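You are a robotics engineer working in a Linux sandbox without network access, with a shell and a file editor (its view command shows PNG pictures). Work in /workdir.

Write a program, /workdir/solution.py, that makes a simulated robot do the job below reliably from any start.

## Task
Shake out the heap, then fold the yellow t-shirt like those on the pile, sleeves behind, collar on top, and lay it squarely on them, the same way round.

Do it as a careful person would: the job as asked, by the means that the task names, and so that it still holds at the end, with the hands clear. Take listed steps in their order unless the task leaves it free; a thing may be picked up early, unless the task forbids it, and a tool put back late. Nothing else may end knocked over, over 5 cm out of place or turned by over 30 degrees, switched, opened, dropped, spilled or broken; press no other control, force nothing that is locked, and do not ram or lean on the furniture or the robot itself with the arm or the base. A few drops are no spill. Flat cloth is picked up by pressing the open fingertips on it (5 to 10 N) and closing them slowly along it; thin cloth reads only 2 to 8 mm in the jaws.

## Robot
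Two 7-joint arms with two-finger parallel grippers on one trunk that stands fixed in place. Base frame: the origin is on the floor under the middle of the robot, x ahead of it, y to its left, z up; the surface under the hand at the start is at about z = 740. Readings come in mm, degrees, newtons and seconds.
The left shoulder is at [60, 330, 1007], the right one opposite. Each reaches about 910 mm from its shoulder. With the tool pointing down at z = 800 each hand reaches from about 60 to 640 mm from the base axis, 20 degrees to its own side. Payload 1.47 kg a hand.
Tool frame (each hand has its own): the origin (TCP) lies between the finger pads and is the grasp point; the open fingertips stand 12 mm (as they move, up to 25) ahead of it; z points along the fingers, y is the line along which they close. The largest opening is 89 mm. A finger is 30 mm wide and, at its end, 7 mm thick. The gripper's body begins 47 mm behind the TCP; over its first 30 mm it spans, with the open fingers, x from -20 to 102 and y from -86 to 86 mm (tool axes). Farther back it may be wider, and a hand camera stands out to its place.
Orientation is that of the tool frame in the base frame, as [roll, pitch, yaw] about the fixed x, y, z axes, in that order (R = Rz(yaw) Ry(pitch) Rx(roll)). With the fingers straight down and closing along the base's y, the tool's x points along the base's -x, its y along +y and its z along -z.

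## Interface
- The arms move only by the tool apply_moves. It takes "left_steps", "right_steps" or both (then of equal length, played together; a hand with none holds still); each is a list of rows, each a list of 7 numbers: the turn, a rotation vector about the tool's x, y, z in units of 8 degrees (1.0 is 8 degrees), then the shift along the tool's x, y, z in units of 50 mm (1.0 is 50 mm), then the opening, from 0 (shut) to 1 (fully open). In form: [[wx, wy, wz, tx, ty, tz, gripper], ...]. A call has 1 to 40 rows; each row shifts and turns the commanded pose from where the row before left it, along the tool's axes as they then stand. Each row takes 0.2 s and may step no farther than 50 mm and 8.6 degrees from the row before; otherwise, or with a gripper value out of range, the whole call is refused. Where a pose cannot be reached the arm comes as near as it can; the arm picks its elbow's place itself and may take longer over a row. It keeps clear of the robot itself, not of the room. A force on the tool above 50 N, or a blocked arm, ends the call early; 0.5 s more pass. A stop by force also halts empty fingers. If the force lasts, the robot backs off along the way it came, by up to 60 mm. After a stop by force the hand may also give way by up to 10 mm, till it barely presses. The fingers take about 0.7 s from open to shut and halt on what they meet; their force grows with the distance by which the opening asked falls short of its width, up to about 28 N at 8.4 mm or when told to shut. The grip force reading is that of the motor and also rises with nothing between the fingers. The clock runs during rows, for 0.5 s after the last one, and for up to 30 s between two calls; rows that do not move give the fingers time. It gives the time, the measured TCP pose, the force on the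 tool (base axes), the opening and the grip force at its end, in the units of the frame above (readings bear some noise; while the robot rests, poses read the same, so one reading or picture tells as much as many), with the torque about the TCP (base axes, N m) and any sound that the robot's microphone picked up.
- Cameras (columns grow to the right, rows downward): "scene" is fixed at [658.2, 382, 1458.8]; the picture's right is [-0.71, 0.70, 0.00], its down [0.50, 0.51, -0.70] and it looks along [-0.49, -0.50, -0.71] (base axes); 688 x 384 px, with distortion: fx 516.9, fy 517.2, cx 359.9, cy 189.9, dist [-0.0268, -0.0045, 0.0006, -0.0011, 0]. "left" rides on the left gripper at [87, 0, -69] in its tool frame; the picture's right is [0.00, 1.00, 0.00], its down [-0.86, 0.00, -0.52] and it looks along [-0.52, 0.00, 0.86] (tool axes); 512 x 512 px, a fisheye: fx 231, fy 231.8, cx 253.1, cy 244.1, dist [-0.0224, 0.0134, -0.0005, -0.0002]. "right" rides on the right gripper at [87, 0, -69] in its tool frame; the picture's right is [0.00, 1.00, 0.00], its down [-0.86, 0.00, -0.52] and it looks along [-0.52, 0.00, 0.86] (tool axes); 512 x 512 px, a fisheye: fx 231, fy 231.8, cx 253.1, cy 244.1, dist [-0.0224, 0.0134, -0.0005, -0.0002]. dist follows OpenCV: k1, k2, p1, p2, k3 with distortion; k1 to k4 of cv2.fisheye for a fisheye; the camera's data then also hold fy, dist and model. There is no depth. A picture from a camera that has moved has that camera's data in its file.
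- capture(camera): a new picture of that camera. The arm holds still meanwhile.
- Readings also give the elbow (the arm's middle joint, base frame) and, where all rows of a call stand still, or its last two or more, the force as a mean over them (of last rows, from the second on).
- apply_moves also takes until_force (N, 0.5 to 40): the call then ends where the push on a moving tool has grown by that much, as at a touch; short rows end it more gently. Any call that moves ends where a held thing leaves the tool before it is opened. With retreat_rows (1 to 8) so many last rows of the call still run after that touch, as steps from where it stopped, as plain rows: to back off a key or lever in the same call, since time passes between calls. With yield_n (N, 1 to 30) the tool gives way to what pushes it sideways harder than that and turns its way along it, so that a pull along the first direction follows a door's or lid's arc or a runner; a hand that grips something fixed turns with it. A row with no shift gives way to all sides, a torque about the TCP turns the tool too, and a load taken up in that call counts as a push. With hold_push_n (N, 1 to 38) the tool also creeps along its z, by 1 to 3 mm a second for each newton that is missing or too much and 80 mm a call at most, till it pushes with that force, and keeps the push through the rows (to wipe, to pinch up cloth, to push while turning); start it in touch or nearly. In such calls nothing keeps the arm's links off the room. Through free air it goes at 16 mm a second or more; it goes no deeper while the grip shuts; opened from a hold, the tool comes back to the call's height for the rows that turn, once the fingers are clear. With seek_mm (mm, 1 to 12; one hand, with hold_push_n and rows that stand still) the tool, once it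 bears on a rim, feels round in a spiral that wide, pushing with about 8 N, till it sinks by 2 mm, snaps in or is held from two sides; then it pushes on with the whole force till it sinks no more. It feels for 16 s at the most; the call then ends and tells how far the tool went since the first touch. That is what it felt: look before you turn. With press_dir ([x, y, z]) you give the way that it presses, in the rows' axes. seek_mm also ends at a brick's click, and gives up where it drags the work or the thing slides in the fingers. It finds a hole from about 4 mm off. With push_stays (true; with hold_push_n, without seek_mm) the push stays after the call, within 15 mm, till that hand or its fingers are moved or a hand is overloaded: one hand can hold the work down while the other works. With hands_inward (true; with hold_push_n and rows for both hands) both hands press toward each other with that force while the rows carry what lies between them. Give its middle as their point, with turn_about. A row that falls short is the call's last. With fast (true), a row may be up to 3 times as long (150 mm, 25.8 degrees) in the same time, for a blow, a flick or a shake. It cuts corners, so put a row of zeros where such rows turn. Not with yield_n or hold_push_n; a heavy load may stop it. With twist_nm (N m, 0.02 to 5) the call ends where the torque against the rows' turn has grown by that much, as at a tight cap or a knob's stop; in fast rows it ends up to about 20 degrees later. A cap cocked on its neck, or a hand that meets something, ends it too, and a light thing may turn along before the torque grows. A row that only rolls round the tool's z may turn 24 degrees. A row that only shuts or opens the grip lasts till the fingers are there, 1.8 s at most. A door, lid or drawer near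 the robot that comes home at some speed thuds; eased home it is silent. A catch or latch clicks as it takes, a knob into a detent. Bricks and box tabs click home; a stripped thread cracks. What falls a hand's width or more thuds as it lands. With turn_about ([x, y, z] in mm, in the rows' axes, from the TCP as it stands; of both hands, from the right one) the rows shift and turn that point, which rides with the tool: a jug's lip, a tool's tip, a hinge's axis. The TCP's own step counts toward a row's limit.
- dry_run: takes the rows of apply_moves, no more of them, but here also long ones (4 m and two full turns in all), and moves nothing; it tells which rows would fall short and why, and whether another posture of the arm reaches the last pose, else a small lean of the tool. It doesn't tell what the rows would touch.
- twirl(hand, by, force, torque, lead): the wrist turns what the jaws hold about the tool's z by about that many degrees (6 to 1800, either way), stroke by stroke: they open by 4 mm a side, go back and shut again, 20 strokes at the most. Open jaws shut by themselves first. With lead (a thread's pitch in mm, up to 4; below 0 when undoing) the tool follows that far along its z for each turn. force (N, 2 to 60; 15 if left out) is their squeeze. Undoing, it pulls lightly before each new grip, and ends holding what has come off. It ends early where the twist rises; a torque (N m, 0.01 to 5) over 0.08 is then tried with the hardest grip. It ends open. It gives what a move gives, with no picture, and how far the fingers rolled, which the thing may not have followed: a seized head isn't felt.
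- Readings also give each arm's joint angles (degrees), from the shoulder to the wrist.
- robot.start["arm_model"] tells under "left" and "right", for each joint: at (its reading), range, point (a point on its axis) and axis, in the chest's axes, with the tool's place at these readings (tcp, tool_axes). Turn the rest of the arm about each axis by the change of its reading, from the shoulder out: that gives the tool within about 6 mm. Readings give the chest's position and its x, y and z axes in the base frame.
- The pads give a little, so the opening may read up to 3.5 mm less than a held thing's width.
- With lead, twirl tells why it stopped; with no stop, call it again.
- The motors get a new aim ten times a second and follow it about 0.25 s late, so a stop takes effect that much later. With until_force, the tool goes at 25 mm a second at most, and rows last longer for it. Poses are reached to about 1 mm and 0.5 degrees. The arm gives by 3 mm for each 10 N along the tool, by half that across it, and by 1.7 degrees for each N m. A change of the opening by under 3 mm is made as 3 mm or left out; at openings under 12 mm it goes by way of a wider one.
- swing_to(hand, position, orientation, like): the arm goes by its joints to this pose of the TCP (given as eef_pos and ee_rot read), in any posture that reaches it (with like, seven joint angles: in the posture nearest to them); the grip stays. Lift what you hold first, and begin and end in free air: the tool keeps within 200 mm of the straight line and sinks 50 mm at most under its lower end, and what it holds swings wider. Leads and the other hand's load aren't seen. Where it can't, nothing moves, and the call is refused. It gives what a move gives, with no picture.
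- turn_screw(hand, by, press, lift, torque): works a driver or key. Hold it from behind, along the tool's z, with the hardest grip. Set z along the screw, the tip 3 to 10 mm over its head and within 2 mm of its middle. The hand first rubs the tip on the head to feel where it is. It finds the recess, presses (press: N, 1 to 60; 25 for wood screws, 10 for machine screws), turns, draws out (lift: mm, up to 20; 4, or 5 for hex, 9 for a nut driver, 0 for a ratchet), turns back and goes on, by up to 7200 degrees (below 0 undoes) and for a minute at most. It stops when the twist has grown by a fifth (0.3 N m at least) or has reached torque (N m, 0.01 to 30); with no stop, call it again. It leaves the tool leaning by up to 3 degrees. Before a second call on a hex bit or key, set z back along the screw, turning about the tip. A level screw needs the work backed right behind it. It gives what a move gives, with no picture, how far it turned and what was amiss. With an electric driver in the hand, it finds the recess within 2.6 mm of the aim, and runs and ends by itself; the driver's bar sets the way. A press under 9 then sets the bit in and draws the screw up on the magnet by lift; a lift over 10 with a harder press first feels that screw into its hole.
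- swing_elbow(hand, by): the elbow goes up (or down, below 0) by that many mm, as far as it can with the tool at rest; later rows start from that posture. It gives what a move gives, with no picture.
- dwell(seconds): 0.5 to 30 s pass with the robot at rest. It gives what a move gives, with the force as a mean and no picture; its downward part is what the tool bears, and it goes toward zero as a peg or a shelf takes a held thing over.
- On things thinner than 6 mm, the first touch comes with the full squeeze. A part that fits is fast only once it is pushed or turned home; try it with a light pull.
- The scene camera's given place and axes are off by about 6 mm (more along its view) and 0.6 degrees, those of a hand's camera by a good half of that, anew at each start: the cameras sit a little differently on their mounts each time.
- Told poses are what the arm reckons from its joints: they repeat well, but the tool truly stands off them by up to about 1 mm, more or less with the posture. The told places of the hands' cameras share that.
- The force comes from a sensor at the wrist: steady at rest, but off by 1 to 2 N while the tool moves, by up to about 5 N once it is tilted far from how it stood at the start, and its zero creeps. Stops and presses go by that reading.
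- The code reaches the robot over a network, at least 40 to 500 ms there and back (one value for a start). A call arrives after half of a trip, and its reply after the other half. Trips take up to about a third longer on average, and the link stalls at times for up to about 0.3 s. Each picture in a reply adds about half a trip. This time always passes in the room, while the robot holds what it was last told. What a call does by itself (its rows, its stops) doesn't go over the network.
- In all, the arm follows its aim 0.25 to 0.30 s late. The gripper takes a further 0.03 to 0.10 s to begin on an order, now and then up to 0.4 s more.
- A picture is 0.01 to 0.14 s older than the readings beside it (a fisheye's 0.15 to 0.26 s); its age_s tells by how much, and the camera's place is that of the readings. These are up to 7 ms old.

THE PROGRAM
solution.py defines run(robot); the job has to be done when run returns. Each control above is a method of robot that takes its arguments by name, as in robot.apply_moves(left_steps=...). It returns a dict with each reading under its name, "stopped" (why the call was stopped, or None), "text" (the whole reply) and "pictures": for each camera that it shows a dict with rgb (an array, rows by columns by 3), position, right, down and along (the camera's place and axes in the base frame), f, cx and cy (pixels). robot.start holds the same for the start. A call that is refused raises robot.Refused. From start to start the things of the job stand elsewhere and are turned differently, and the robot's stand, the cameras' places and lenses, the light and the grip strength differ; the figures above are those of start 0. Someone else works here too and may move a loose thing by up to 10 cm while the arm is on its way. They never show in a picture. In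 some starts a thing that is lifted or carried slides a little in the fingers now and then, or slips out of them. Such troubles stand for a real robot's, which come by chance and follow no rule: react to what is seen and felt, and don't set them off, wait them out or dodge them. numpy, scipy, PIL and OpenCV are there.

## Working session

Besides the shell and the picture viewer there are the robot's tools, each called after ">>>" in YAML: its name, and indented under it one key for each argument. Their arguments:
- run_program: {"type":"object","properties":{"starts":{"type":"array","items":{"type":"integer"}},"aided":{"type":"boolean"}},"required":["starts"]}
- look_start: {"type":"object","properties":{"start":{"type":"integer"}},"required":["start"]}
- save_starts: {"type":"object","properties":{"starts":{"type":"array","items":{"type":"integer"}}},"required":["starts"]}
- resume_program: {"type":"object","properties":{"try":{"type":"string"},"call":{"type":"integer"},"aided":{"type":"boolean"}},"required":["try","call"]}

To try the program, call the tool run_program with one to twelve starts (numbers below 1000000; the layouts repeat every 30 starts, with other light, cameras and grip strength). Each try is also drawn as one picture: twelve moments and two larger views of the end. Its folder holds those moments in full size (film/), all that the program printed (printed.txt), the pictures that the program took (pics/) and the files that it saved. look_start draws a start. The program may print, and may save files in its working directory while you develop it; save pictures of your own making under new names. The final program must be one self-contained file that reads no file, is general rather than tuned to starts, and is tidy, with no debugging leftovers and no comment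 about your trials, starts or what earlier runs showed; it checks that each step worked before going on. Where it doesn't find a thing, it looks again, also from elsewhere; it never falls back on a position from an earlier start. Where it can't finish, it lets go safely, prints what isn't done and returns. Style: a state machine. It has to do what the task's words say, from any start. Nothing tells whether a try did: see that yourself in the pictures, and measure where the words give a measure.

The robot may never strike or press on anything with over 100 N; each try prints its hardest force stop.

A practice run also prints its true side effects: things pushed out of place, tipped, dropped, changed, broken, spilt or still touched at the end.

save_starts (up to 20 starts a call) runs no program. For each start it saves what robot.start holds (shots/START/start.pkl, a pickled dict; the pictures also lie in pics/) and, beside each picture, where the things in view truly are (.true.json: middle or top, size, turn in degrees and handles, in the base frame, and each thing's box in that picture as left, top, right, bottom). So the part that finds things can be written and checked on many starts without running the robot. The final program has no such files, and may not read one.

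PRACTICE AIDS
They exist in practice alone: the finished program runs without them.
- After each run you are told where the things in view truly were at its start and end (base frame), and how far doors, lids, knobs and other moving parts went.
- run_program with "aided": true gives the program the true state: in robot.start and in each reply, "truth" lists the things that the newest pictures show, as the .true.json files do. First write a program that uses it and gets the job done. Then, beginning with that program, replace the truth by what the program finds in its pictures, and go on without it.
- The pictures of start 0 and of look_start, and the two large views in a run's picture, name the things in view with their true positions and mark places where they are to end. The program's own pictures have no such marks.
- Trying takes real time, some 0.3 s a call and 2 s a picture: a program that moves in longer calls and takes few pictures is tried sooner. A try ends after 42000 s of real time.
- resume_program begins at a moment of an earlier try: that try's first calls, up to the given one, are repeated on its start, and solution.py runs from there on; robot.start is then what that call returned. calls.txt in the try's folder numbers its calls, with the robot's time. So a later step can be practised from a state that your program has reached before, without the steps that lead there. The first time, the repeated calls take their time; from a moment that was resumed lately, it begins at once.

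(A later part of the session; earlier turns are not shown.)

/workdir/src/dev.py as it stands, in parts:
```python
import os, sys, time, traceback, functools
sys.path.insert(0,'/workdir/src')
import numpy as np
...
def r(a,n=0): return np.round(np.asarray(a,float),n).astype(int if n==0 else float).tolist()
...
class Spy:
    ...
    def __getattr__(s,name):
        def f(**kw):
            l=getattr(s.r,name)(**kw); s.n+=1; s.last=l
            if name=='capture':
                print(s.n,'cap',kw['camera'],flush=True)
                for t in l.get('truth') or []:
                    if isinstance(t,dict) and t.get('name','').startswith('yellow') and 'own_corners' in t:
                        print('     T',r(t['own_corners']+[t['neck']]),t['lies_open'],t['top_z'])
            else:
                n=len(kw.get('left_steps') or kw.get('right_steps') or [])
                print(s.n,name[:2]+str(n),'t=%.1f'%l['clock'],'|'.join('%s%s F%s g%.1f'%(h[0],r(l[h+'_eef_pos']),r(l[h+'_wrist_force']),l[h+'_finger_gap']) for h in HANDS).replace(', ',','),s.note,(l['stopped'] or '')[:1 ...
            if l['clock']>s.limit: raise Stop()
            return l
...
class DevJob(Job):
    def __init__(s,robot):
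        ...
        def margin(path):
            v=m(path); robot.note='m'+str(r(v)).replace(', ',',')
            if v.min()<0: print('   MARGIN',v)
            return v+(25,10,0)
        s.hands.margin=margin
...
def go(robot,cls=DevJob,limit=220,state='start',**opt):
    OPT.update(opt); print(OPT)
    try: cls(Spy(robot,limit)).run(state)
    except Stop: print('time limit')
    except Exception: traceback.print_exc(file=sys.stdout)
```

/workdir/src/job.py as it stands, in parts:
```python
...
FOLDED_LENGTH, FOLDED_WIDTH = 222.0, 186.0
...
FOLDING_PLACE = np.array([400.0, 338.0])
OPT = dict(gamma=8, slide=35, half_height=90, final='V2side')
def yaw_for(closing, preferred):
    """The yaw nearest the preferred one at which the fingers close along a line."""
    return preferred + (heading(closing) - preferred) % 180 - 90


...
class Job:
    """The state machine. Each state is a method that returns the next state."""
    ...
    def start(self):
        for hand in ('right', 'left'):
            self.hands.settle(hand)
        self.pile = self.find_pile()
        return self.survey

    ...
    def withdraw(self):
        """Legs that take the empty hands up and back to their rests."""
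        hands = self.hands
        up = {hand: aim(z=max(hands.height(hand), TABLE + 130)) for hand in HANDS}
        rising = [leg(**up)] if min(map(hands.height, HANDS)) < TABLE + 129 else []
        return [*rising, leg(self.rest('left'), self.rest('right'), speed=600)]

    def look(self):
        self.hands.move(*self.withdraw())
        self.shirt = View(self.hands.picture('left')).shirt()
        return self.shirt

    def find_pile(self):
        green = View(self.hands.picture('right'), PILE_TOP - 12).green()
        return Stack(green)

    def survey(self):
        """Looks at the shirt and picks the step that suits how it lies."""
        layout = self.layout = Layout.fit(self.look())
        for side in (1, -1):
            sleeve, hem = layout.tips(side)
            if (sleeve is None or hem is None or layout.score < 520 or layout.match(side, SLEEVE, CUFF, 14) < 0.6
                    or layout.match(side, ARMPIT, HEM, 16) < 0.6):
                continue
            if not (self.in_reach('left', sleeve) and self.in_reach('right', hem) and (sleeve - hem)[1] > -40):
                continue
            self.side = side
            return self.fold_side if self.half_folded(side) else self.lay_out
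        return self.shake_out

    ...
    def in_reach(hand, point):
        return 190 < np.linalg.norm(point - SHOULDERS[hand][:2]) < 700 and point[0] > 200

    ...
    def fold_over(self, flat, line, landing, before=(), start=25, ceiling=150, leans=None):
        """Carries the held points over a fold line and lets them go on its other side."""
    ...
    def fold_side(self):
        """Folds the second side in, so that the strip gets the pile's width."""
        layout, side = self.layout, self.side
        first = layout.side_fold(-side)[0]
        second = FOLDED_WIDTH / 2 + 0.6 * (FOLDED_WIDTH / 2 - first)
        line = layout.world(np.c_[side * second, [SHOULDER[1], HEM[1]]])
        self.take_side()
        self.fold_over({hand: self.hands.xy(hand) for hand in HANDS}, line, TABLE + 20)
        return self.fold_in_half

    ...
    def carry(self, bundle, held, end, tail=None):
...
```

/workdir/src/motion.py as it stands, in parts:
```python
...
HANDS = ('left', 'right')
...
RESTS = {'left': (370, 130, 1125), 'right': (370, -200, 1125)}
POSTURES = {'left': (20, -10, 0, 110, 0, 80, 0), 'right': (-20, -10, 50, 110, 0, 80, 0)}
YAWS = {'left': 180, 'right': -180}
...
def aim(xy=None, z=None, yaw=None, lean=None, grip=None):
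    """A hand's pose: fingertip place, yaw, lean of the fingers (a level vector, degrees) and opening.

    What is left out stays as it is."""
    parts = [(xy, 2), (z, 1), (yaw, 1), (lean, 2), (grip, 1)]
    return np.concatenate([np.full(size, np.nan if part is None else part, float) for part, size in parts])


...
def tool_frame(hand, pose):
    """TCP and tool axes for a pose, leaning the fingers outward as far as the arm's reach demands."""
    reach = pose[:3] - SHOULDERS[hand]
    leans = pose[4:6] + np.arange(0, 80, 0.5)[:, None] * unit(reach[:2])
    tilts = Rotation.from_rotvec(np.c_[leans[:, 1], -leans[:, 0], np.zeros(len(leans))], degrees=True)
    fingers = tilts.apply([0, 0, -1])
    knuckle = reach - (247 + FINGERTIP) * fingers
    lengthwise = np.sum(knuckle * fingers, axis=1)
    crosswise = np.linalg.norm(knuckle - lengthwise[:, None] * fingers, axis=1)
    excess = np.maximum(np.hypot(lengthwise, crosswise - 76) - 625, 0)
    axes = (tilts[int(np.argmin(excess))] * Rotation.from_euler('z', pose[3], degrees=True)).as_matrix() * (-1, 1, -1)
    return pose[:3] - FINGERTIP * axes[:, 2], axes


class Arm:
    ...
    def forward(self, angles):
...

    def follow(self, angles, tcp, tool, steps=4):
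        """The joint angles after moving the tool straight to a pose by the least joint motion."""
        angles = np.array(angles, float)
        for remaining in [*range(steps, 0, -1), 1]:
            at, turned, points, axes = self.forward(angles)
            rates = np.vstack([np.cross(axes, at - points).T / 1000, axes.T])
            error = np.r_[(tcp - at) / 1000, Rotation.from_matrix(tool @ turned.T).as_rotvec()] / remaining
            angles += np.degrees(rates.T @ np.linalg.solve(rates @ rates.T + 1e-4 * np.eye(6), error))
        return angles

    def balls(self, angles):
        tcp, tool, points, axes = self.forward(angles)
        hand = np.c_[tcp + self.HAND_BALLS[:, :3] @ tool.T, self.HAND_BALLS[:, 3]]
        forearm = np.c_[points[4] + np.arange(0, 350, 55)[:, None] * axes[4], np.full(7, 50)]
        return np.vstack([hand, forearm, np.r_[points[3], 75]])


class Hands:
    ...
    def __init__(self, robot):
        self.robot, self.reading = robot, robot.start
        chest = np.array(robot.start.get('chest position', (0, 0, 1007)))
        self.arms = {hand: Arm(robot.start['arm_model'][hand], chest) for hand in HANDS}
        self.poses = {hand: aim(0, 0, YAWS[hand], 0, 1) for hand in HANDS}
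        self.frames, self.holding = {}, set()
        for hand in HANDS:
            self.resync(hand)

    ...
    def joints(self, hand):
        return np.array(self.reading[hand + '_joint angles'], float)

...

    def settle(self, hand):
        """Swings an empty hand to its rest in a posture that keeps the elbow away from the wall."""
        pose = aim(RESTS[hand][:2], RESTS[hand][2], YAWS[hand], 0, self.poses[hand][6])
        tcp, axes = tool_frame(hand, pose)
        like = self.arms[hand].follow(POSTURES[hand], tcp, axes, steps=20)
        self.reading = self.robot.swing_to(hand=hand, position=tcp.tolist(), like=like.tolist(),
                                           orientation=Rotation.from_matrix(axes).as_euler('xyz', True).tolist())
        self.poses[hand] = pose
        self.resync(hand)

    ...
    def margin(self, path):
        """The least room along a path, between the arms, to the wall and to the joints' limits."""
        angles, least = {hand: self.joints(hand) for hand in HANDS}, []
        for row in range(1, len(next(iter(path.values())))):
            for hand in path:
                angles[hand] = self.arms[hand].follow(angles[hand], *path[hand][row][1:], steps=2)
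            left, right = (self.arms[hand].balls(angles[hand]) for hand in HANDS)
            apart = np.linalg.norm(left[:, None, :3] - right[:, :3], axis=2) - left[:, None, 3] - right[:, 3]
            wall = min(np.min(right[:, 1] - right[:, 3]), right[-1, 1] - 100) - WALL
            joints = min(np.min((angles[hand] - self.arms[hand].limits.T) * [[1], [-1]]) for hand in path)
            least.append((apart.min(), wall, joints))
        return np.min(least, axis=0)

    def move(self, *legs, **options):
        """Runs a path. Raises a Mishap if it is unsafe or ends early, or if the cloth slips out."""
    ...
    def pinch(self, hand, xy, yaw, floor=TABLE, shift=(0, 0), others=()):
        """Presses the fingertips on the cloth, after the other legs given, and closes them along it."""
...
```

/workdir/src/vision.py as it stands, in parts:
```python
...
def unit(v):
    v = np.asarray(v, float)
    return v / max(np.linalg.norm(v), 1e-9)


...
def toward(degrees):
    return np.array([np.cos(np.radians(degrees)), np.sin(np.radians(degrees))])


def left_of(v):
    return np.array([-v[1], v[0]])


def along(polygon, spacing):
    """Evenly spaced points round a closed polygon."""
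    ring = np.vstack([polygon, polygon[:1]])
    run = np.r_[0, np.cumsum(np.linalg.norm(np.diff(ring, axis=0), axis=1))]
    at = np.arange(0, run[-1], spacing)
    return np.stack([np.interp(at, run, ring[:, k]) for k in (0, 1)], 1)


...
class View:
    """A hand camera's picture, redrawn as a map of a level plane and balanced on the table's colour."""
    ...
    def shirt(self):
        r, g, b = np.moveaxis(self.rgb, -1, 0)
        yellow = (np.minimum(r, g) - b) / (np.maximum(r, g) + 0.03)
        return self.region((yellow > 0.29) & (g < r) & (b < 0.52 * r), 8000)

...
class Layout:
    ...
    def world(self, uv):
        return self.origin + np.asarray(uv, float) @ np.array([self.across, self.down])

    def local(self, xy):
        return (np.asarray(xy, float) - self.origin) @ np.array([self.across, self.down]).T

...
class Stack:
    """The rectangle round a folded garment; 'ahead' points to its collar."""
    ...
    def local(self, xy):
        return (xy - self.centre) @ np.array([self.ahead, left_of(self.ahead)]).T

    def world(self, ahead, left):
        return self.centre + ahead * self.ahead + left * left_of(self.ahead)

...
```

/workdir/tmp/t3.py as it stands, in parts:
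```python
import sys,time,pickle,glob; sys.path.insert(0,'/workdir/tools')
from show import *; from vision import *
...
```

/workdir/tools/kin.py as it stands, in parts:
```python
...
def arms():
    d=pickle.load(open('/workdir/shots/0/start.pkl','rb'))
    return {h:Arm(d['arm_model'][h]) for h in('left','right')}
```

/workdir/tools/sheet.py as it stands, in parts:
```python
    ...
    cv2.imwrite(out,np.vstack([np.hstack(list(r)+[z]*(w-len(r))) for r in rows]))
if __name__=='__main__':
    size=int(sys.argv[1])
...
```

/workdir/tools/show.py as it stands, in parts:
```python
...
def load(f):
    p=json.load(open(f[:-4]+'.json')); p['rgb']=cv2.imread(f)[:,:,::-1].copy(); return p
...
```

```bash
cd /workdir; cat >> src/dev.py <<'E'
class V3(DevJob):
    def fold_in_half(self):
        hands = self.hands
        strip = Stack(self.look(), -self.layout.down)
        ahead = strip.ahead
        grips = {}
        for hand, left in (('right', 72), ('left', -72)):
            points = np.array([strip.world(a, left) for a in range(-260, -120)])
            grips[hand] = points[np.argmax(self.shirt.distance(points) < 0)] + 20 * ahead
        away = 10 * ahead - 16 * left_of(ahead)
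        hands.pinch('right', grips['right'], yaw_for(ahead, 0), shift=10 * ahead, others=[leg(left=aim((470, 200)))])
        hands.pinch('left', grips['left'], yaw_for(ahead, 180), shift=10 * ahead,
                    others=[leg(right=aim(z=TABLE + 14, lean=away), rows=3)])
        top = strip.local(self.shirt.edge)[:, 0].max()
        line = np.array([strip.world(top - FOLDED_LENGTH, left) for left in (90, -90)])
        self.fold_over({hand: hands.xy(hand) for hand in HANDS}, line, TABLE + 28, ceiling=OPT['half_height'],
                       leans={'right': (away, 22*ahead), 'left': (np.zeros(2), -15 * ahead)})
        self.collar = ahead
        return self.stack
    def stack(self):
        hands = self.hands
        bundle = Stack(self.look(), self.collar)
        self.pile = self.find_pile()
        ahead,left=bundle.ahead,left_of(bundle.ahead)
        at,off=bundle.length/2-20,bundle.width/2-20
        hands.pinch('right', bundle.world(-at,off), yaw_for(ahead,-180), TABLE + 8, others=[leg(left=aim((470, 330)))])
        hands.pinch('left', bundle.world(-at,-off), yaw_for(ahead,180), TABLE + 8, others=[leg(right=aim(z=TABLE + 20, lean=25*ahead-14*left), rows=3)])
        held = {hand: bundle.local(hands.xy(hand))*(1,-1) for hand in HANDS}
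        self.carry(bundle, held, -1)
        return self.inspect
E
cat > tools/mock.py <<'E'
import sys,pickle,json; sys.path.insert(0,'/workdir/src'); sys.path.insert(0,'/workdir/tools')
from dev import *; from show import load
piles={p[0]:p[1:] for p in json.load(open('/workdir/tmp/piles.json'))}
real=View.__init__
def init(s,p,height=TABLE+2):
    if 'polys' not in p: return real(s,p,height)
    s.xy=np.moveaxis(np.indices(s.SHAPE),0,-1)*s.CELL+s.ORIGIN; s.seen=np.ones(s.SHAPE,bool); s.rgb=np.ones(s.SHAPE+(3,),'f4')
    for P,c in p['polys']: cv2.fillPoly(s.rgb,[np.round((np.array(P)-s.ORIGIN)/s.CELL)[:,::-1].astype('i4')],c)
View.__init__=init
Y=(.7,.55,.2); G=(.3,.46,.32)
def folded(c,a):
    a=np.array(a); return c+np.array([(111,51),(92,0),(111,-51),(90,-92),(-111,-92),(-111,92),(90,92)])@np.array([a,left_of(a)])
def clipped(lo,hi):
    P=along(OUTLINE,2); P=P[(P[:,0]>lo)&(P[:,0]<hi)]; return FOLDING_PLACE-P
class Mock:
    class Refused(Exception): pass
    def __init__(s,n):
        s.start=pickle.load(open(f'/workdir/shots/{n}/start.pkl','rb')); s.n=n; s.t=0
        s.A={h:Arm(s.start['arm_model'][h],np.array([0,0,1007])) for h in HANDS}
        s.q={h:np.array(s.start[h+'_joint angles']) for h in HANDS}; s.c={h:s.A[h].forward(s.q[h])[:2] for h in HANDS}; s.g={h:1 for h in HANDS}
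        s.phase=0; s.job=None; s.low=1e9
    def reply(s):
        d=dict(clock=s.t,stopped=None,text='')
        for h in HANDS:
            p,R,P,_=s.A[h].forward(s.q[h])
            d.update({h+'_eef_pos':p,h+'_ee_rot':Rotation.from_matrix(R).as_euler('xyz',True),h+'_wrist_force':[0],h+'_finger_gap':max(3.5,89*s.g[h]),h+'_joint angles':s.q[h]})
        return d
    def swing_to(s,hand,position,orientation,like):
        s.q[hand]=np.array(like); s.c[hand]=s.A[hand].forward(s.q[hand])[:2]; s.t+=3.8; return s.reply()
    def apply_moves(s,fast=False,hold_push_n=None,until_force=None,**k):
        for h in HANDS:
            rows=k.get(h+'_steps'); 
            if not rows: continue
            assert len(rows)<=40; n=len(rows); p,R=s.c[h]; m=3 if fast else 1
            if hold_push_n: p=p-(0,0,4)
            for w in np.array(rows):
                assert np.linalg.norm(w[:3])*8<=8.6*m and np.linalg.norm(w[3:6])<=m and 0<=w[6]<=1,w
                p=p+R@w[3:6]*50; R=R@Rotation.from_rotvec(w[:3]*8,degrees=True).as_matrix(); s.q[h]=s.A[h].follow(s.q[h],p,R); s.g[h]=w[6]
                e=np.linalg.norm(s.A[h].forward(s.q[h])[0]-p)
                if e>1: print('   IK',h,e)
            s.c[h]=(p,R)
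        s.t+=n*.2+.8; return s.reply()
    def capture(s,camera):
        R='/workdir/runs/'; x,y,hd=piles[s.n]; pile=(folded(np.array([x,y]),toward(hd)),G)
        names=[f.name for f in traceback.extract_stack()]
        if camera=='scene': p=None
        elif 'find_pile' in names: p=dict(polys=[pile])
        elif 'shake_out' in names: p=load(R+('006_start4/pics/004_left.png' if camera=='left' else '006_start2/pics/011_right.png'))
        elif 'survey' in names:
            s.phase+=1; p=[None,load(R+'006_start4/pics/004_left.png'),load(R+'006_start2/pics/023_left.png'),dict(polys=[(clipped(-300,93),Y)])][min(s.phase,3)]
        elif 'fold_in_half' in names: p=dict(polys=[(clipped(-93,93),Y)])
        elif 'stack' in names: p=dict(polys=[(folded(FOLDING_PLACE-(0,111),(0,1)) if OPT['final']=='V3' else folded(FOLDING_PLACE-(0,333),(0,-1)),Y)])
        else: p=dict(polys=[(pile[0],Y)])
        return dict(s.reply(),pictures={camera:p})
if __name__=='__main__':
    o=eval('dict(%s)'%(sys.argv[2] if len(sys.argv)>2 else ''))
    go(Mock(int(sys.argv[1])),V3 if o.get('final')=='V3' else DevJob,**o)
E
time python tools/mock.py 10 | sed 's/ F\[0\]//g'
```

```text
{'gamma': 8, 'slide': 35, 'half_height': 90, 'final': 'V2side'}
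== start
1 sw0 t=3.8 l[351,174,1096] g89.0|r[370,-200,1149] g89.0   
2 sw0 t=7.6 l[370,130,1149] g89.0|r[370,-200,1149] g89.0   
3 cap right
== survey
4 ap1 t=8.6 l[370,130,1150] g32.0|r[370,-200,1150] g32.0 m[210,159,71]  
5 cap left
   fit 264 area 326 [444, 382, 183] star False [[0, 0, 7, 9], [0, 0, 0, 0]] folds [([4, 184], 123), ([-29, 31], 11)] side None
== shake_out
6 ap2 t=9.8 l[294,50,1150] g32.0|r[370,-200,1150] g32.0 m[143,159,74]  
7 cap left
8 ap6 t=11.8 l[338,152,771] g32.0|r[370,-200,1150] g32.0 m[168,159,23]  
9 ap8 t=14.2 l[338,152,767] g3.5|r[370,-200,1150] g32.0 m[296,159,23]  
10 ap8 t=16.6 l[448,131,1289] g3.5|r[370,-200,1150] g32.0 m[218,159,25]  
11 ap26 t=22.6 l[400,330,850] g3.5|r[380,-20,1035] g32.0 m[151,159,28]  
12 cap right
13 ap5 t=24.4 l[400,330,850] g3.5|r[437,-21,771] g32.0 m[113,72,59]  
14 ap8 t=26.8 l[400,330,850] g3.5|r[437,-21,767] g3.5 m[170,98,59]  
15 ap7 t=29.0 l[480,284,1160] g3.5|r[480,-84,1160] g3.5 m[126,88,29]  
16 ap14 t=32.6 l[480,352,1160] g3.5|r[480,-152,1160] g3.5 m[199,88,81]  
17 ap1 t=33.6 l[480,347,1160] g3.5|r[480,-148,1160] g3.5 m[367,123,83]  
   MARGIN [306.52602804  54.9923673   -2.09828548]
MISHAP the arms have no room for a move
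== recover
18 ap1 t=34.6 l[480,347,1220] g3.5|r[480,-148,1220] g3.5 m[326,76,70]  
19 ap8 t=37.0 l[400,348,805] g3.5|r[400,-148,805] g3.5 m[375,153,26]  
20 ap2 t=38.2 l[400,348,805] g32.0|r[400,-147,805] g32.0 m[375,206,26]  
== survey
21 ap4 t=39.8 l[370,130,1150] g32.0|r[370,-200,1150] g32.0 m[210,189,32]  
22 cap left
   fit 893 area 1052 [448, 260, 127] star False [[8, 9, 0, 0], [10, 10, 10, 2]] folds [([301, -116], 89), ([264, 62], 125)] side -1
== lay_out
23 ap6 t=41.8 l[370,130,1150] g32.0|r[223,-113,771] g32.0 m[166,180,18]  
24 ap8 t=44.2 l[370,130,1150] g32.0|r[223,-103,767] g3.5 m[233,209,18]  
25 ap6 t=46.2 l[494,3,771] g32.0|r[223,-103,767] g3.5 m[31,215,65]  
26 ap8 t=48.6 l[486,10,767] g3.5|r[223,-103,767] g3.5 m[30,215,68]  
   MARGIN [-32.86098252 115.08686342  20.345157  ]
MISHAP the arms have no room for a move
== recover
   MARGIN [ -4.34080459 183.41566072  20.70768996]
27 ap1 t=49.6 l[486,10,827] g3.5|r[223,-103,827] g3.5 m[-4,183,21]  
   MARGIN [-11.26154435 218.69696554  29.70702306]
28 ap3 t=51.0 l[532,156,805] g3.5|r[268,44,805] g3.5 m[-11,219,30]  
   MARGIN [-11.35079184 282.09038367  49.11538064]
29 ap2 t=52.2 l[532,156,805] g32.0|r[268,44,805] g32.0 m[-11,282,49]  
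== survey
   MARGIN [-39.68583621 198.36669515  50.84590469]
MISHAP the arms have no room for a move
== recover
   MARGIN [-11.35079501 282.09038984  49.11538159]
30 ap2 t=53.4 l[532,156,805] g32.0|r[268,44,805] g32.0 m[-11,282,49]  
== survey
   MARGIN [-39.68584028 198.36669673  50.84590544]
MISHAP the arms have no room for a move
== recover
   MARGIN [-11.35079501 282.09038984  49.11538159]
31 ap2 t=54.6 l[532,156,805] g32.0|r[268,44,805] g32.0 m[-11,282,49]  
== survey
   MARGIN [-39.68584028 198.36669673  50.84590544]
MISHAP the arms have no room for a move
real	0m4.029s
user	0m3.766s
sys	0m0.211s
```

```bash
cd /workdir; python - <<'E'
s=open('src/dev.py').read()
s=s.replace("""            if v.min()<0: print('   MARGIN',v)
""","""            if v.min()<12:
                H=s.hands; q={h:H.joints(h) for h in HANDS}; best=(1e9,); jb=(1e9,)
                for i in range(1,len(next(iter(path.values())))):
                    for h in path:
                        q[h]=H.arms[h].follow(q[h],*path[h][i][1:],steps=2); jb=min(jb,(np.min((q[h]-H.arms[h].limits.T)*[[1],[-1]]),i,h,r(q[h])))
                    L,R=(H.arms[h].balls(q[h]) for h in HANDS); d=np.linalg.norm(L[:,None,:3]-R[:,:3],axis=2)-L[:,None,3]-R[:,3]
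                    a,b=np.unravel_index(d.argmin(),d.shape); best=min(best,(d.min(),i,int(a),int(b),r(L[a]),r(R[b])))
                print('   MARGIN',r(v),best[1:] if v[0]<12 else '',jb[1:] if v[2]<12 else '')
""")
open('src/dev.py','w').write(s)
E
python tools/mock.py 10 | sed 's/ F\[0\]//g' | grep -m3 MARGIN; grep -n "joint" runs/006_start2/printed.txt | head -3
```

```text
   MARGIN [307, 55, -2]  (26, 'left', [0, -38, -10, 183, -11, 35, 1])
   MARGIN [-33, 115, 20] (3, 7, 17, [486, 10, 1100, 45], [466, -49, 1104, 50]) 
   MARGIN [-4, 183, 21] (1, 5, 17, [499, -3, 957, 40], [445, -66, 938, 50]) 
```

```bash
cd /workdir; python - <<'E'
import sys; sys.path.insert(0,'tools')
from mock import *
np.set_printoptions(precision=1,suppress=True,linewidth=150)
for n in (0,10):
    m=Mock(n)
    for h in HANDS:
        A=m.A[h]; q=A.follow(POSTURES[h],*tool_frame(h,aim(RESTS[h][:2],1125,YAWS[h],0,1)),steps=20); print(n,h,q,A.zero); p=A.forward(q); print(p[2][3:5].ravel(),p[3][4],A.balls(q)[17])
E
```

```text
0 left [ 21.8 -19.1   8.5 105.9   2.8  93.1  30. ] [  34.1  -28.6  -15.5  120.    -7.3   87.7 -159.2]
[  13.5  340.2 1300.8  304.2  168.1 1396.4] [-0.9  0.5 -0.1] [  18.9  332.9 1378.8   50. ]
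0 right [-23.1 -31.1  30.7 110.3  15.4  96.9   5.7] [  59.7  -21.1  -20.7  115.2   -7.4   84.7 -139.1]
[ -33.  -261.2 1281.3  294.4 -207.7 1396.4] [1.  0.1 0.1] [ 620.4 -175.  1435.8   50. ]
10 left [ 21.8 -19.1   8.5 105.9   2.8  93.1  30. ] [  68.8  -33.8  -28.6  121.8  -15.5   88.8 -135.2]
[  13.5  340.2 1300.8  304.2  168.  1396.4] [-0.9  0.5 -0.1] [  18.9  332.8 1378.8   50. ]
10 right [-23.1 -31.1  30.7 110.3  15.4  96.9   5.7] [  83.2  -20.   -50.7  119.9  -16.    73.6 -141.1]
[ -32.9 -261.2 1281.3  294.4 -207.7 1396.4] [1.  0.1 0.1] [ 620.4 -174.9 1435.8   50. ]
```

```bash
cd /workdir; python - <<'E'
s=open('src/motion.py').read()
s=s.replace("""        forearm = np.c_[points[4] + np.arange(0, 350, 55)[:, None] * axes[4], np.full(7, 50)]
""","""        back = axes[4] * np.sign(axes[4] @ (points[3] - points[4]))
        forearm = np.c_[points[4] + np.arange(0, 350, 55)[:, None] * back, np.full(7, 50)]
""")
s=s.replace('''leaning the fingers outward as far as the arm's reach demands."""''','''leaning the fingers as far as the arm's reach demands."""''')
s=s.replace("""    leans = pose[4:6] + np.arange(0, 80, 0.5)[:, None] * unit(reach[:2])
""","""    outward = unit(reach[:2]) * (1 if np.linalg.norm(reach) > 420 else -1)
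    leans = pose[4:6] + np.arange(0, 80, 0.5)[:, None] * outward
""")
s=s.replace("""    excess = np.maximum(np.hypot(lengthwise, crosswise - 76) - 625, 0)
""","""    wrist = np.hypot(lengthwise, crosswise - 76)
    excess = np.abs(wrist - np.clip(wrist, 165, 625))
""")
open('src/motion.py','w').write(s)
s=open('src/job.py').read()
s=s.replace("return 190 < np.linalg.norm","return 240 < np.linalg.norm")
open('src/job.py','w').write(s)
E
python tools/mock.py 10 | sed 's/ F\[0\]//g' | tail -n +22
```

```text
17 ap1 t=33.6 l[480,347,1160] g3.5|r[480,-148,1160] g3.5 m[375,123,83]  
   MARGIN [367, 55, 6]  (25, 'left', [3, -29, -10, 175, -8, 39, 1])
18 ap26 t=39.6 l[259,348,786] g3.5|r[255,-148,787] g3.5 m[367,55,6]  
   MARGIN [377, -5, 6]  (1, 'left', [3, -26, -11, 175, -7, 41, 0])
19 ap2 t=40.8 l[259,348,786] g32.0|r[255,-148,787] g32.0 m[377,-5,6]  
== survey
   MARGIN [210, -107, 6]  (1, 'left', [2, -46, -9, 175, -8, 56, 1])
MISHAP the arms have no room for a move
== recover
   MARGIN [377, -5, 6]  (1, 'left', [3, -26, -11, 175, -7, 41, 0])
20 ap2 t=42.0 l[259,348,786] g32.0|r[255,-148,787] g32.0 m[377,-5,6]  
== survey
   MARGIN [210, -107, 10]  (1, 'left', [3, -39, -9, 171, -7, 57, 0])
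MISHAP the arms have no room for a move
== recover
   MARGIN [377, -5, 6]  (1, 'left', [3, -26, -11, 175, -7, 41, 0])
21 ap2 t=43.2 l[259,348,786] g32.0|r[255,-148,787] g32.0 m[377,-5,6]  
== survey
   MARGIN [210, -107, 10]  (1, 'left', [3, -39, -9, 171, -7, 57, 0])
MISHAP the arms have no room for a move
== recover
   MARGIN [377, -5, 6]  (1, 'left', [3, -26, -11, 175, -7, 41, 0])
22 ap2 t=44.4 l[259,348,786] g32.0|r[255,-148,787] g32.0 m[377,-5,6]  
== survey
   MARGIN [210, -107, 10]  (1, 'left', [3, -39, -9, 171, -7, 57, 0])
MISHAP the arms have no room for a move
== recover
   MARGIN [377, -5, 6]  (1, 'left', [3, -26, -11, 175, -7, 41, 0])
23 ap2 t=45.6 l[259,348,786] g32.0|r[255,-148,787] g32.0 m[377,-5,6]  
== survey
   MARGIN [210, -107, 10]  (1, 'left', [3, -39, -9, 171, -7, 57, 0])
MISHAP the arms have no room for a move
```

```bash
cd /workdir; cat > tmp/m1.py <<'E'
import sys; sys.path.insert(0,'tools')
from mock import *
old=Mock.apply_moves
def f(s,**k):
    d=old(s,**k); P=s.A['right'].forward(s.q['right'])
    print('      R',r(s.q['right']),'elbow',r(P[2][3]),'L',r(s.q['left'])); return d
Mock.apply_moves=f
go(Mock(10),limit=41)
E
python tmp/m1.py | grep -A1 -E "^(4|13|15|16|18) |^1[1-7] " | grep -E " R |ap" | sed 's/ F\[0\]//g' | cut -c1-150; grep -E "^(1|2|9|11|15|16|18) " runs/006_start2/printed.txt | sed 's/.*| r/r/' | cut -c1-150; sed -n 3,7p runs/006_start2/printed.txt | cut -c1-200
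```

```text
4 ap1 t=8.6 l[370,130,1150] g32.0|r[370,-200,1150] g32.0 m[210,159,71]  
5 cap left
11 ap26 t=22.6 l[400,330,850] g3.5|r[380,-20,1035] g32.0 m[169,159,28]  
12 cap right
      R [-9, 33, 50, 122, -39, 42, 69] elbow [254, -322, 1233] L [8, -14, -9, 153, -3, 41, 2]
13 ap5 t=24.4 l[400,330,850] g3.5|r[437,-21,771] g32.0 m[234,72,59]  
      R [-9, 34, 49, 122, -40, 41, 70] elbow [256, -321, 1231] L [8, -14, -9, 153, -3, 41, 2]
14 ap8 t=26.8 l[400,330,850] g3.5|r[437,-21,767] g3.5 m[237,98,59]  
      R [-32, 14, 74, 79, -13, 97, 40] elbow [158, -332, 1288] L [11, -8, -4, 94, -1, 94, 7]
15 ap7 t=29.0 l[480,284,1160] g3.5|r[480,-84,1160] g3.5 m[233,88,29]  
      R [-52, -5, 71, 87, 5, 95, 19] elbow [94, -293, 1300] L [7, -9, -9, 94, -1, 94, -2]
16 ap14 t=32.6 l[480,352,1160] g3.5|r[480,-152,1160] g3.5 m[258,88,81]  
      R [-52, -4, 72, 86, 4, 95, 21] elbow [97, -296, 1300] L [8, -9, -9, 94, -1, 94, -1]
17 ap1 t=33.6 l[480,347,1160] g3.5|r[480,-148,1160] g3.5 m[375,123,83]  
18 ap26 t=39.6 l[259,348,786] g3.5|r[255,-148,787] g3.5 m[367,55,6]  
r [379.5, -140.2, 1149.9] [180, 0, 0] F[0.0, 0.0, -0.1] gap89.0 E [-10.0, -267.9, 1289.0] 
r [379.7, -139.8, 1150.2] [180, 0, 0] F[0.1, 0.1, 0.0] gap89.0 E [-10.1, -268.2, 1289.8] 
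r [465.6, -12.7, 772.4] [-180, 0, 11] F[0.1, -0.1, 0.3] gap35.5 E [264.2, -312.8, 1223.0] 
r [477.2, -53.1, 1157.1] [180, 0, 0] F[0.3, 0.0, -0.5] gap3.5 E [166.9, -312.9, 1284.0] 
r [240.0, -121.8, 899.8] [180, 0, 0] F[-0.2, -0.1, 0.1] gap31.7 E [-137.1, -303.0, 1228.1] 
r [381.4, -198.6, 1150.1] [180, 0, 0] F[0.2, -0.2, -0.2] gap89.0 E [-18.9, -284.9, 1291.3] 
r [231.5, -107.5, 772.4] [180, 0, 55] F[0.1, -0.4, 0.6] gap35.8 E [14.8, -295.1, 1298.9] 
     T [[469, 62, 741], [397, 54, 741], [341, 156, 741], [445, -19, 741], [306, 80, 745]] 0.21
    [-22. -26.  39. 105.  16.  96.  15.] [-21.3, -25.4, 37.9, 104.8, 15.2, 95.4, 15.4]
2 swing t=7.9 l [429.5, 199.9, 1149.8] [180, 0, 0] F[0.1, -0.2, -0.2] gap89.0 | r [379.7, -139.8, 1150.2] [180, 0, 0] F[0.1, 0.1, 0.0] gap89.0 E [-10.1, -268.2, 1289.8] 
     T [[469, 62, 741], [397, 54, 741], [341, 156, 741], [445, -19, 741], [306, 80, 745]] 0.21
    [ 18. -15.   1. 102.   0.  93.  19.] [17.0, -14.6, 1.8, 102.0, 0.7, 92.5, 18.7]
```

```bash
cd /workdir; cat > tmp/m2.py <<'E'
import sys; sys.path.insert(0,'tools')
from mock import *
m=Mock(2); A=m.A['right']
def path(q,pts,steps):
    q=np.array(q,float); out=[]
    for p,y in pts:
        q=A.follow(q,*tool_frame('right',aim(p[:2],p[2]-24.6,y,0,0)),steps=steps); out.append((r(q[:3]),r(A.forward(q)[2][3])))
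    return out
real=[((380,-230,1100),-180),((400,0,1000),-180),((466,-13,880),-169),((466,-13,767),-169),((466,-13,900),-169),((477,-53,1157),-180),((480,-121,1160),-180),((630,-121,1100),-180),((600,-121,1040),-180),((330,-121,830),-180),((240,-121,775),-180),((240,-121,900),-180),((381,-199,1150),-180)]
for st in (5,40):
    print(st,[o[1] for o in path([-21.3,-25.4,37.9,104.8,15.2,95.4,15.4],real,st)][5:])
print(path([-21.3,-25.4,37.9,104.8,15.2,95.4,15.4],real,40)[5:])
now=[((480,-148,1160),-180),((620,-148,1100),-180),((600,-148,1040),-180),((335,-148,830),-180),((255,-148,787),-180),((255,-148,895),-180),((370,-200,1150),-180)]
for st in (5,40): print(st,path([-52,-4,72,86,4,95,21],now,st))
E
python tmp/m2.py
```

```text
5 [[173, -321, 1282], [119, -316, 1298], [272, -319, 1216], [246, -353, 1238], [79, -357, 1303], [75, -355, 1303], [26, -465, 1270], [45, -433, 1286]]
40 [[167, -316, 1284], [117, -312, 1299], [267, -314, 1220], [238, -343, 1245], [1, -255, 1289], [-30, -269, 1284], [-136, -301, 1229], [-21, -284, 1290]]
[([-18, 15, 64], [167, -316, 1284]), ([-33, 3, 62], [117, -312, 1299]), ([-7, 37, 52], [267, -314, 1220]), ([-18, 30, 56], [238, -343, 1245]), ([-23, -21, 63], [1, -255, 1289]), ([-8, -23, 67], [-30, -269, 1284]), ([2, -49, 45], [-136, -301, 1229]), ([-15, -27, 26], [-21, -284, 1290])]
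5 [([-52, -4, 72], [97, -296, 1300]), ([-16, 37, 62], [263, -339, 1224]), ([-28, 33, 66], [238, -369, 1242]), ([-90, 23, 121], [105, -421, 1287]), ([-94, 24, 127], [96, -423, 1287]), ([-98, 46, 141], [68, -516, 1239]), ([-94, 38, 141], [84, -480, 1263])]
40 [([-52, -4, 72], [97, -296, 1300]), ([-15, 37, 60], [261, -337, 1226]), ([-27, 32, 64], [236, -366, 1245]), ([-91, 23, 121], [104, -419, 1288]), ([-94, 24, 128], [95, -422, 1288]), ([-98, 46, 142], [65, -514, 1240]), ([-95, 37, 141], [81, -478, 1264])]
```

```bash
cd /workdir; python - <<'E'
s=open('src/motion.py').read()
s=s.replace('''    def follow(self, angles, tcp, tool, steps=4):
        """The joint angles after moving the tool straight to a pose by the least joint motion."""
        angles = np.array(angles, float)
        for remaining in [*range(steps, 0, -1), 1]:
''','''    def follow(self, angles, tcp, tool):
        """The joint angles after moving the tool straight to a pose by the least joint motion."""
        angles = np.array(angles, float)
        steps = 1 + int(np.linalg.norm(tcp - self.forward(angles)[0]) / 12)
        for remaining in [*range(steps, 0, -1), 1]:
''')
s=s.replace(", steps=20)",")").replace(", steps=2)",")")
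s=s.replace('''    def settle(self, hand):
        """Swings an empty hand to its rest in a posture that keeps the elbow away from the wall."""
        pose = aim(RESTS[hand][:2], RESTS[hand][2], YAWS[hand], 0, self.poses[hand][6])
        tcp, axes = tool_frame(hand, pose)
        like = self.arms[hand].follow(POSTURES[hand], tcp, axes)
''','''    def settle(self, hand):
        """Swings an empty hand to its rest and to the rest's posture, from which the elbow drifts with use."""
        pose = aim(RESTS[hand][:2], RESTS[hand][2], YAWS[hand], 0, self.poses[hand][6])
        tcp, axes = tool_frame(hand, pose)
        like = self.arms[hand].follow(POSTURES[hand], tcp, axes)
        if np.abs(like - self.joints(hand)).max() < 7:
            return
''')
open('src/motion.py','w').write(s)
s=open('src/dev.py').read().replace(",steps=2)",")"); open('src/dev.py','w').write(s)
s=open('src/job.py').read()
s=s.replace('''        self.hands.move(*self.withdraw())
        self.shirt = View''','''        self.hands.move(*self.withdraw())
        for hand in HANDS:
            self.hands.settle(hand)
        self.shirt = View''')
open('src/job.py','w').write(s)
E
cat > tmp/m3.py <<'E'
import sys,io,contextlib,re; sys.path.insert(0,'tools')
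from mock import *
def solve(h,j3):
    A=Mock(0).A[h]; t=tool_frame(h,aim(RESTS[h][:2],RESTS[h][2],YAWS[h],0,1)); q=np.array([25.,-10,j3,105,0,85,20])
    for _ in range(25): q[2]=j3; q=A.follow(q,*t)
    return tuple(r(q))
class J(DevJob):
    def __init__(s,robot):
        Job.__init__(s,robot); s.spy=robot; m=s.hands.margin
        def margin(path):
            v=m(path); st=[f.name for f in traceback.extract_stack() if f.name in('survey','shake_out','lay_out','fold_side','fold_in_half','stack','inspect')][0]
            LOG[st]=np.minimum(LOG.get(st,1e9),v); return v+1000
        s.hands.margin=margin
for rest,j3 in eval(sys.argv[1]):
    RESTS['right']=rest; POSTURES['right']=solve('right',j3); POSTURES['left']=solve('left',0); LOG={}
    for n in (10,13,25):
        with contextlib.redirect_stdout(io.StringIO()) as o: go(Mock(n),J,limit=400)
        if 'Traceback' in o.getvalue() or 'IK' in o.getvalue(): print(o.getvalue()[-600:])
    print(rest,POSTURES['right'],{k:r(v) for k,v in LOG.items()},flush=True)
print(POSTURES)
E
python tmp/m3.py "[((420,-200,1100),j) for j in (-20,0,15)]"
```

```text
t=129.8 l[475,-57,779] F[0] g32.0|r[319,-65,782] F[0] g3.5   
62 ap8 t=132.2 l[475,-57,775] F[0] g3.5|r[319,-65,782] F[0] g3.5   
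63 ap19 t=136.8 l[236,-298,993] F[0] g3.5|r[228,-452,995] F[0] g3.5   
64 cap scene
65 ap12 t=140.0 l[427,-307,820] F[0] g3.5|r[419,-461,822] F[0] g3.5   
66 ap3 t=141.4 l[427,-307,820] F[0] g22.2|r[419,-461,822] F[0] g22.2   
== inspect
67 ap6 t=143.4 l[370,130,1150] F[0] g32.0|r[420,-200,1125] F[0] g32.0   
68 ap3 t=144.8 l[370,130,1150] F[0] g32.0|r[273,-340,1055] F[0] g32.0   
69 cap right
   RESULT off [0, 0] turn 0 size [223, 188] pile [223, 188]
70 cap scene

t=130.0 l[475,-57,779] F[0] g32.0|r[319,-65,782] F[0] g3.5   
62 ap8 t=132.4 l[475,-57,775] F[0] g3.5|r[319,-65,782] F[0] g3.5   
63 ap15 t=136.2 l[324,-109,997] F[0] g3.5|r[246,-243,998] F[0] g3.5   
64 cap scene
65 ap12 t=139.4 l[489,-205,824] F[0] g3.5|r[411,-339,825] F[0] g3.5   
66 ap3 t=140.8 l[489,-205,824] F[0] g22.2|r[411,-339,825] F[0] g22.2   
== inspect
67 ap5 t=142.6 l[370,130,1150] F[0] g32.0|r[420,-200,1125] F[0] g32.0   
68 ap2 t=143.8 l[370,130,1150] F[0] g32.0|r[308,-241,1055] F[0] g32.0   
69 cap right
   RESULT off [0, 0] turn 0 size [223, 187] pile [223, 187]
70 cap scene

2.0|r[319,-65,782] F[0] g3.5   
62 ap8 t=132.2 l[475,-57,775] F[0] g3.5|r[319,-65,782] F[0] g3.5   
63 ap19 t=136.8 l[242,-304,997] F[0] g3.5|r[324,-435,998] F[0] g3.5   
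64 cap scene
   IK right 12.02022851774496
65 ap12 t=140.0 l[404,-202,824] F[0] g3.5|r[486,-334,825] F[0] g3.5   
66 ap3 t=141.4 l[404,-202,824] F[0] g22.2|r[486,-334,825] F[0] g22.2   
== inspect
67 ap5 t=143.2 l[370,130,1150] F[0] g32.0|r[420,-200,1125] F[0] g32.0   
68 ap2 t=144.4 l[370,130,1150] F[0] g32.0|r[305,-302,1055] F[0] g32.0   
69 cap right
   RESULT off [0, 0] turn 0 size [222, 187] pile [222, 187]
70 cap scene

(420, -200, 1100) (45, -19, -20, 109, -6, 89, 26) {'survey': [123, -16, 6], 'shake_out': [155, 44, 6], 'lay_out': [81, -17, 9], 'fold_side': [148, 65, -33], 'fold_in_half': [65, -68, -50], 'stack': [22, -55, -22], 'inspect': [42, -98, 26]}
t=129.8 l[475,-57,779] F[0] g32.0|r[319,-65,782] F[0] g3.5   
62 ap8 t=132.2 l[475,-57,775] F[0] g3.5|r[319,-65,782] F[0] g3.5   
63 ap19 t=136.8 l[236,-298,993] F[0] g3.5|r[228,-452,995] F[0] g3.5   
64 cap scene
65 ap12 t=140.0 l[427,-307,820] F[0] g3.5|r[419,-461,822] F[0] g3.5   
66 ap3 t=141.4 l[427,-307,820] F[0] g22.2|r[419,-461,822] F[0] g22.2   
== inspect
67 ap6 t=143.4 l[370,130,1150] F[0] g32.0|r[420,-200,1125] F[0] g32.0   
68 ap3 t=144.8 l[370,130,1150] F[0] g32.0|r[273,-340,1055] F[0] g32.0   
69 cap right
   RESULT off [0, 0] turn 0 size [223, 188] pile [223, 188]
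70 cap scene

t=130.0 l[475,-57,779] F[0] g32.0|r[319,-65,782] F[0] g3.5   
62 ap8 t=132.4 l[475,-57,775] F[0] g3.5|r[319,-65,782] F[0] g3.5   
63 ap15 t=136.2 l[324,-109,997] F[0] g3.5|r[246,-243,998] F[0] g3.5   
64 cap scene
65 ap12 t=139.4 l[489,-205,824] F[0] g3.5|r[411,-339,825] F[0] g3.5   
66 ap3 t=140.8 l[489,-205,824] F[0] g22.2|r[411,-339,825] F[0] g22.2   
== inspect
67 ap5 t=142.6 l[370,130,1150] F[0] g32.0|r[420,-200,1125] F[0] g32.0   
68 ap2 t=143.8 l[370,130,1150] F[0] g32.0|r[308,-241,1055] F[0] g32.0   
69 cap right
   RESULT off [0, 0] turn 0 size [223, 187] pile [223, 187]
70 cap scene

t=129.8 l[475,-57,779] F[0] g32.0|r[319,-65,782] F[0] g3.5   
62 ap8 t=132.2 l[475,-57,775] F[0] g3.5|r[319,-65,782] F[0] g3.5   
63 ap19 t=136.8 l[242,-304,997] F[0] g3.5|r[324,-435,998] F[0] g3.5   
64 cap scene
65 ap12 t=140.0 l[404,-202,824] F[0] g3.5|r[486,-334,825] F[0] g3.5   
66 ap3 t=141.4 l[404,-202,824] F[0] g22.2|r[486,-334,825] F[0] g22.2   
== inspect
67 ap5 t=143.2 l[370,130,1150] F[0] g32.0|r[420,-200,1125] F[0] g32.0   
68 ap2 t=144.4 l[370,130,1150] F[0] g32.0|r[305,-302,1055] F[0] g32.0   
69 cap right
   RESULT off [0, 0] turn 0 size [222, 187] pile [222, 187]
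70 cap scene

(420, -200, 1100) (20, -17, 0, 109, 0, 89, 20) {'survey': [123, 30, 6], 'shake_out': [155, 77, 6], 'lay_out': [81, 23, 9], 'fold_side': [148, 87, -33], 'fold_in_half': [65, -13, 7], 'stack': [-30, -168, -111], 'inspect': [0, -141, -100]}
2.0|r[319,-65,782] F[0] g3.5   
62 ap8 t=132.2 l[475,-57,775] F[0] g3.5|r[319,-65,782] F[0] g3.5   
   IK right 1.491004079982103
63 ap19 t=136.8 l[236,-298,993] F[0] g3.5|r[228,-452,995] F[0] g3.5   
64 cap scene
65 ap12 t=140.0 l[427,-307,820] F[0] g3.5|r[419,-461,822] F[0] g3.5   
66 ap3 t=141.4 l[427,-307,820] F[0] g22.2|r[419,-461,822] F[0] g22.2   
== inspect
67 ap6 t=143.4 l[370,130,1150] F[0] g32.0|r[420,-200,1125] F[0] g32.0   
68 ap3 t=144.8 l[370,130,1150] F[0] g32.0|r[273,-340,1055] F[0] g32.0   
69 cap right
   RESULT off [0, 0] turn 0 size [223, 188] pile [223, 188]
70 cap scene

2.0|r[319,-65,782] F[0] g3.5   
62 ap8 t=132.4 l[475,-57,775] F[0] g3.5|r[319,-65,782] F[0] g3.5   
   IK right 1.537579900935916
63 ap15 t=136.2 l[324,-109,997] F[0] g3.5|r[246,-243,998] F[0] g3.5   
64 cap scene
65 ap12 t=139.4 l[489,-205,824] F[0] g3.5|r[411,-339,825] F[0] g3.5   
66 ap3 t=140.8 l[489,-205,824] F[0] g22.2|r[411,-339,825] F[0] g22.2   
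== inspect
67 ap5 t=142.6 l[370,130,1150] F[0] g32.0|r[420,-200,1125] F[0] g32.0   
68 ap2 t=143.8 l[370,130,1150] F[0] g32.0|r[308,-241,1055] F[0] g32.0   
69 cap right
   RESULT off [0, 0] turn 0 size [223, 187] pile [223, 187]
70 cap scene

.0|r[319,-65,782] F[0] g3.5   
62 ap8 t=132.2 l[475,-57,775] F[0] g3.5|r[319,-65,782] F[0] g3.5   
   IK right 1.5028669998917854
63 ap19 t=136.8 l[242,-304,997] F[0] g3.5|r[324,-435,998] F[0] g3.5   
64 cap scene
65 ap12 t=140.0 l[404,-202,824] F[0] g3.5|r[486,-334,825] F[0] g3.5   
66 ap3 t=141.4 l[404,-202,824] F[0] g22.2|r[486,-334,825] F[0] g22.2   
== inspect
67 ap5 t=143.2 l[370,130,1150] F[0] g32.0|r[420,-200,1125] F[0] g32.0   
68 ap2 t=144.4 l[370,130,1150] F[0] g32.0|r[305,-302,1055] F[0] g32.0   
69 cap right
   RESULT off [0, 0] turn 0 size [222, 187] pile [222, 187]
70 cap scene

(420, -200, 1100) (1, -18, 15, 109, 5, 89, 15) {'survey': [123, 70, 6], 'shake_out': [155, 103, 6], 'lay_out': [81, 59, 9], 'fold_side': [148, 103, -33], 'fold_in_half': [65, -20, 7], 'stack': [22, -159, -12], 'inspect': [42, -180, 24]}
{'left': (33, -19, 0, 106, 0, 93, 33), 'right': (1, -18, 15, 109, 5, 89, 15)}
```

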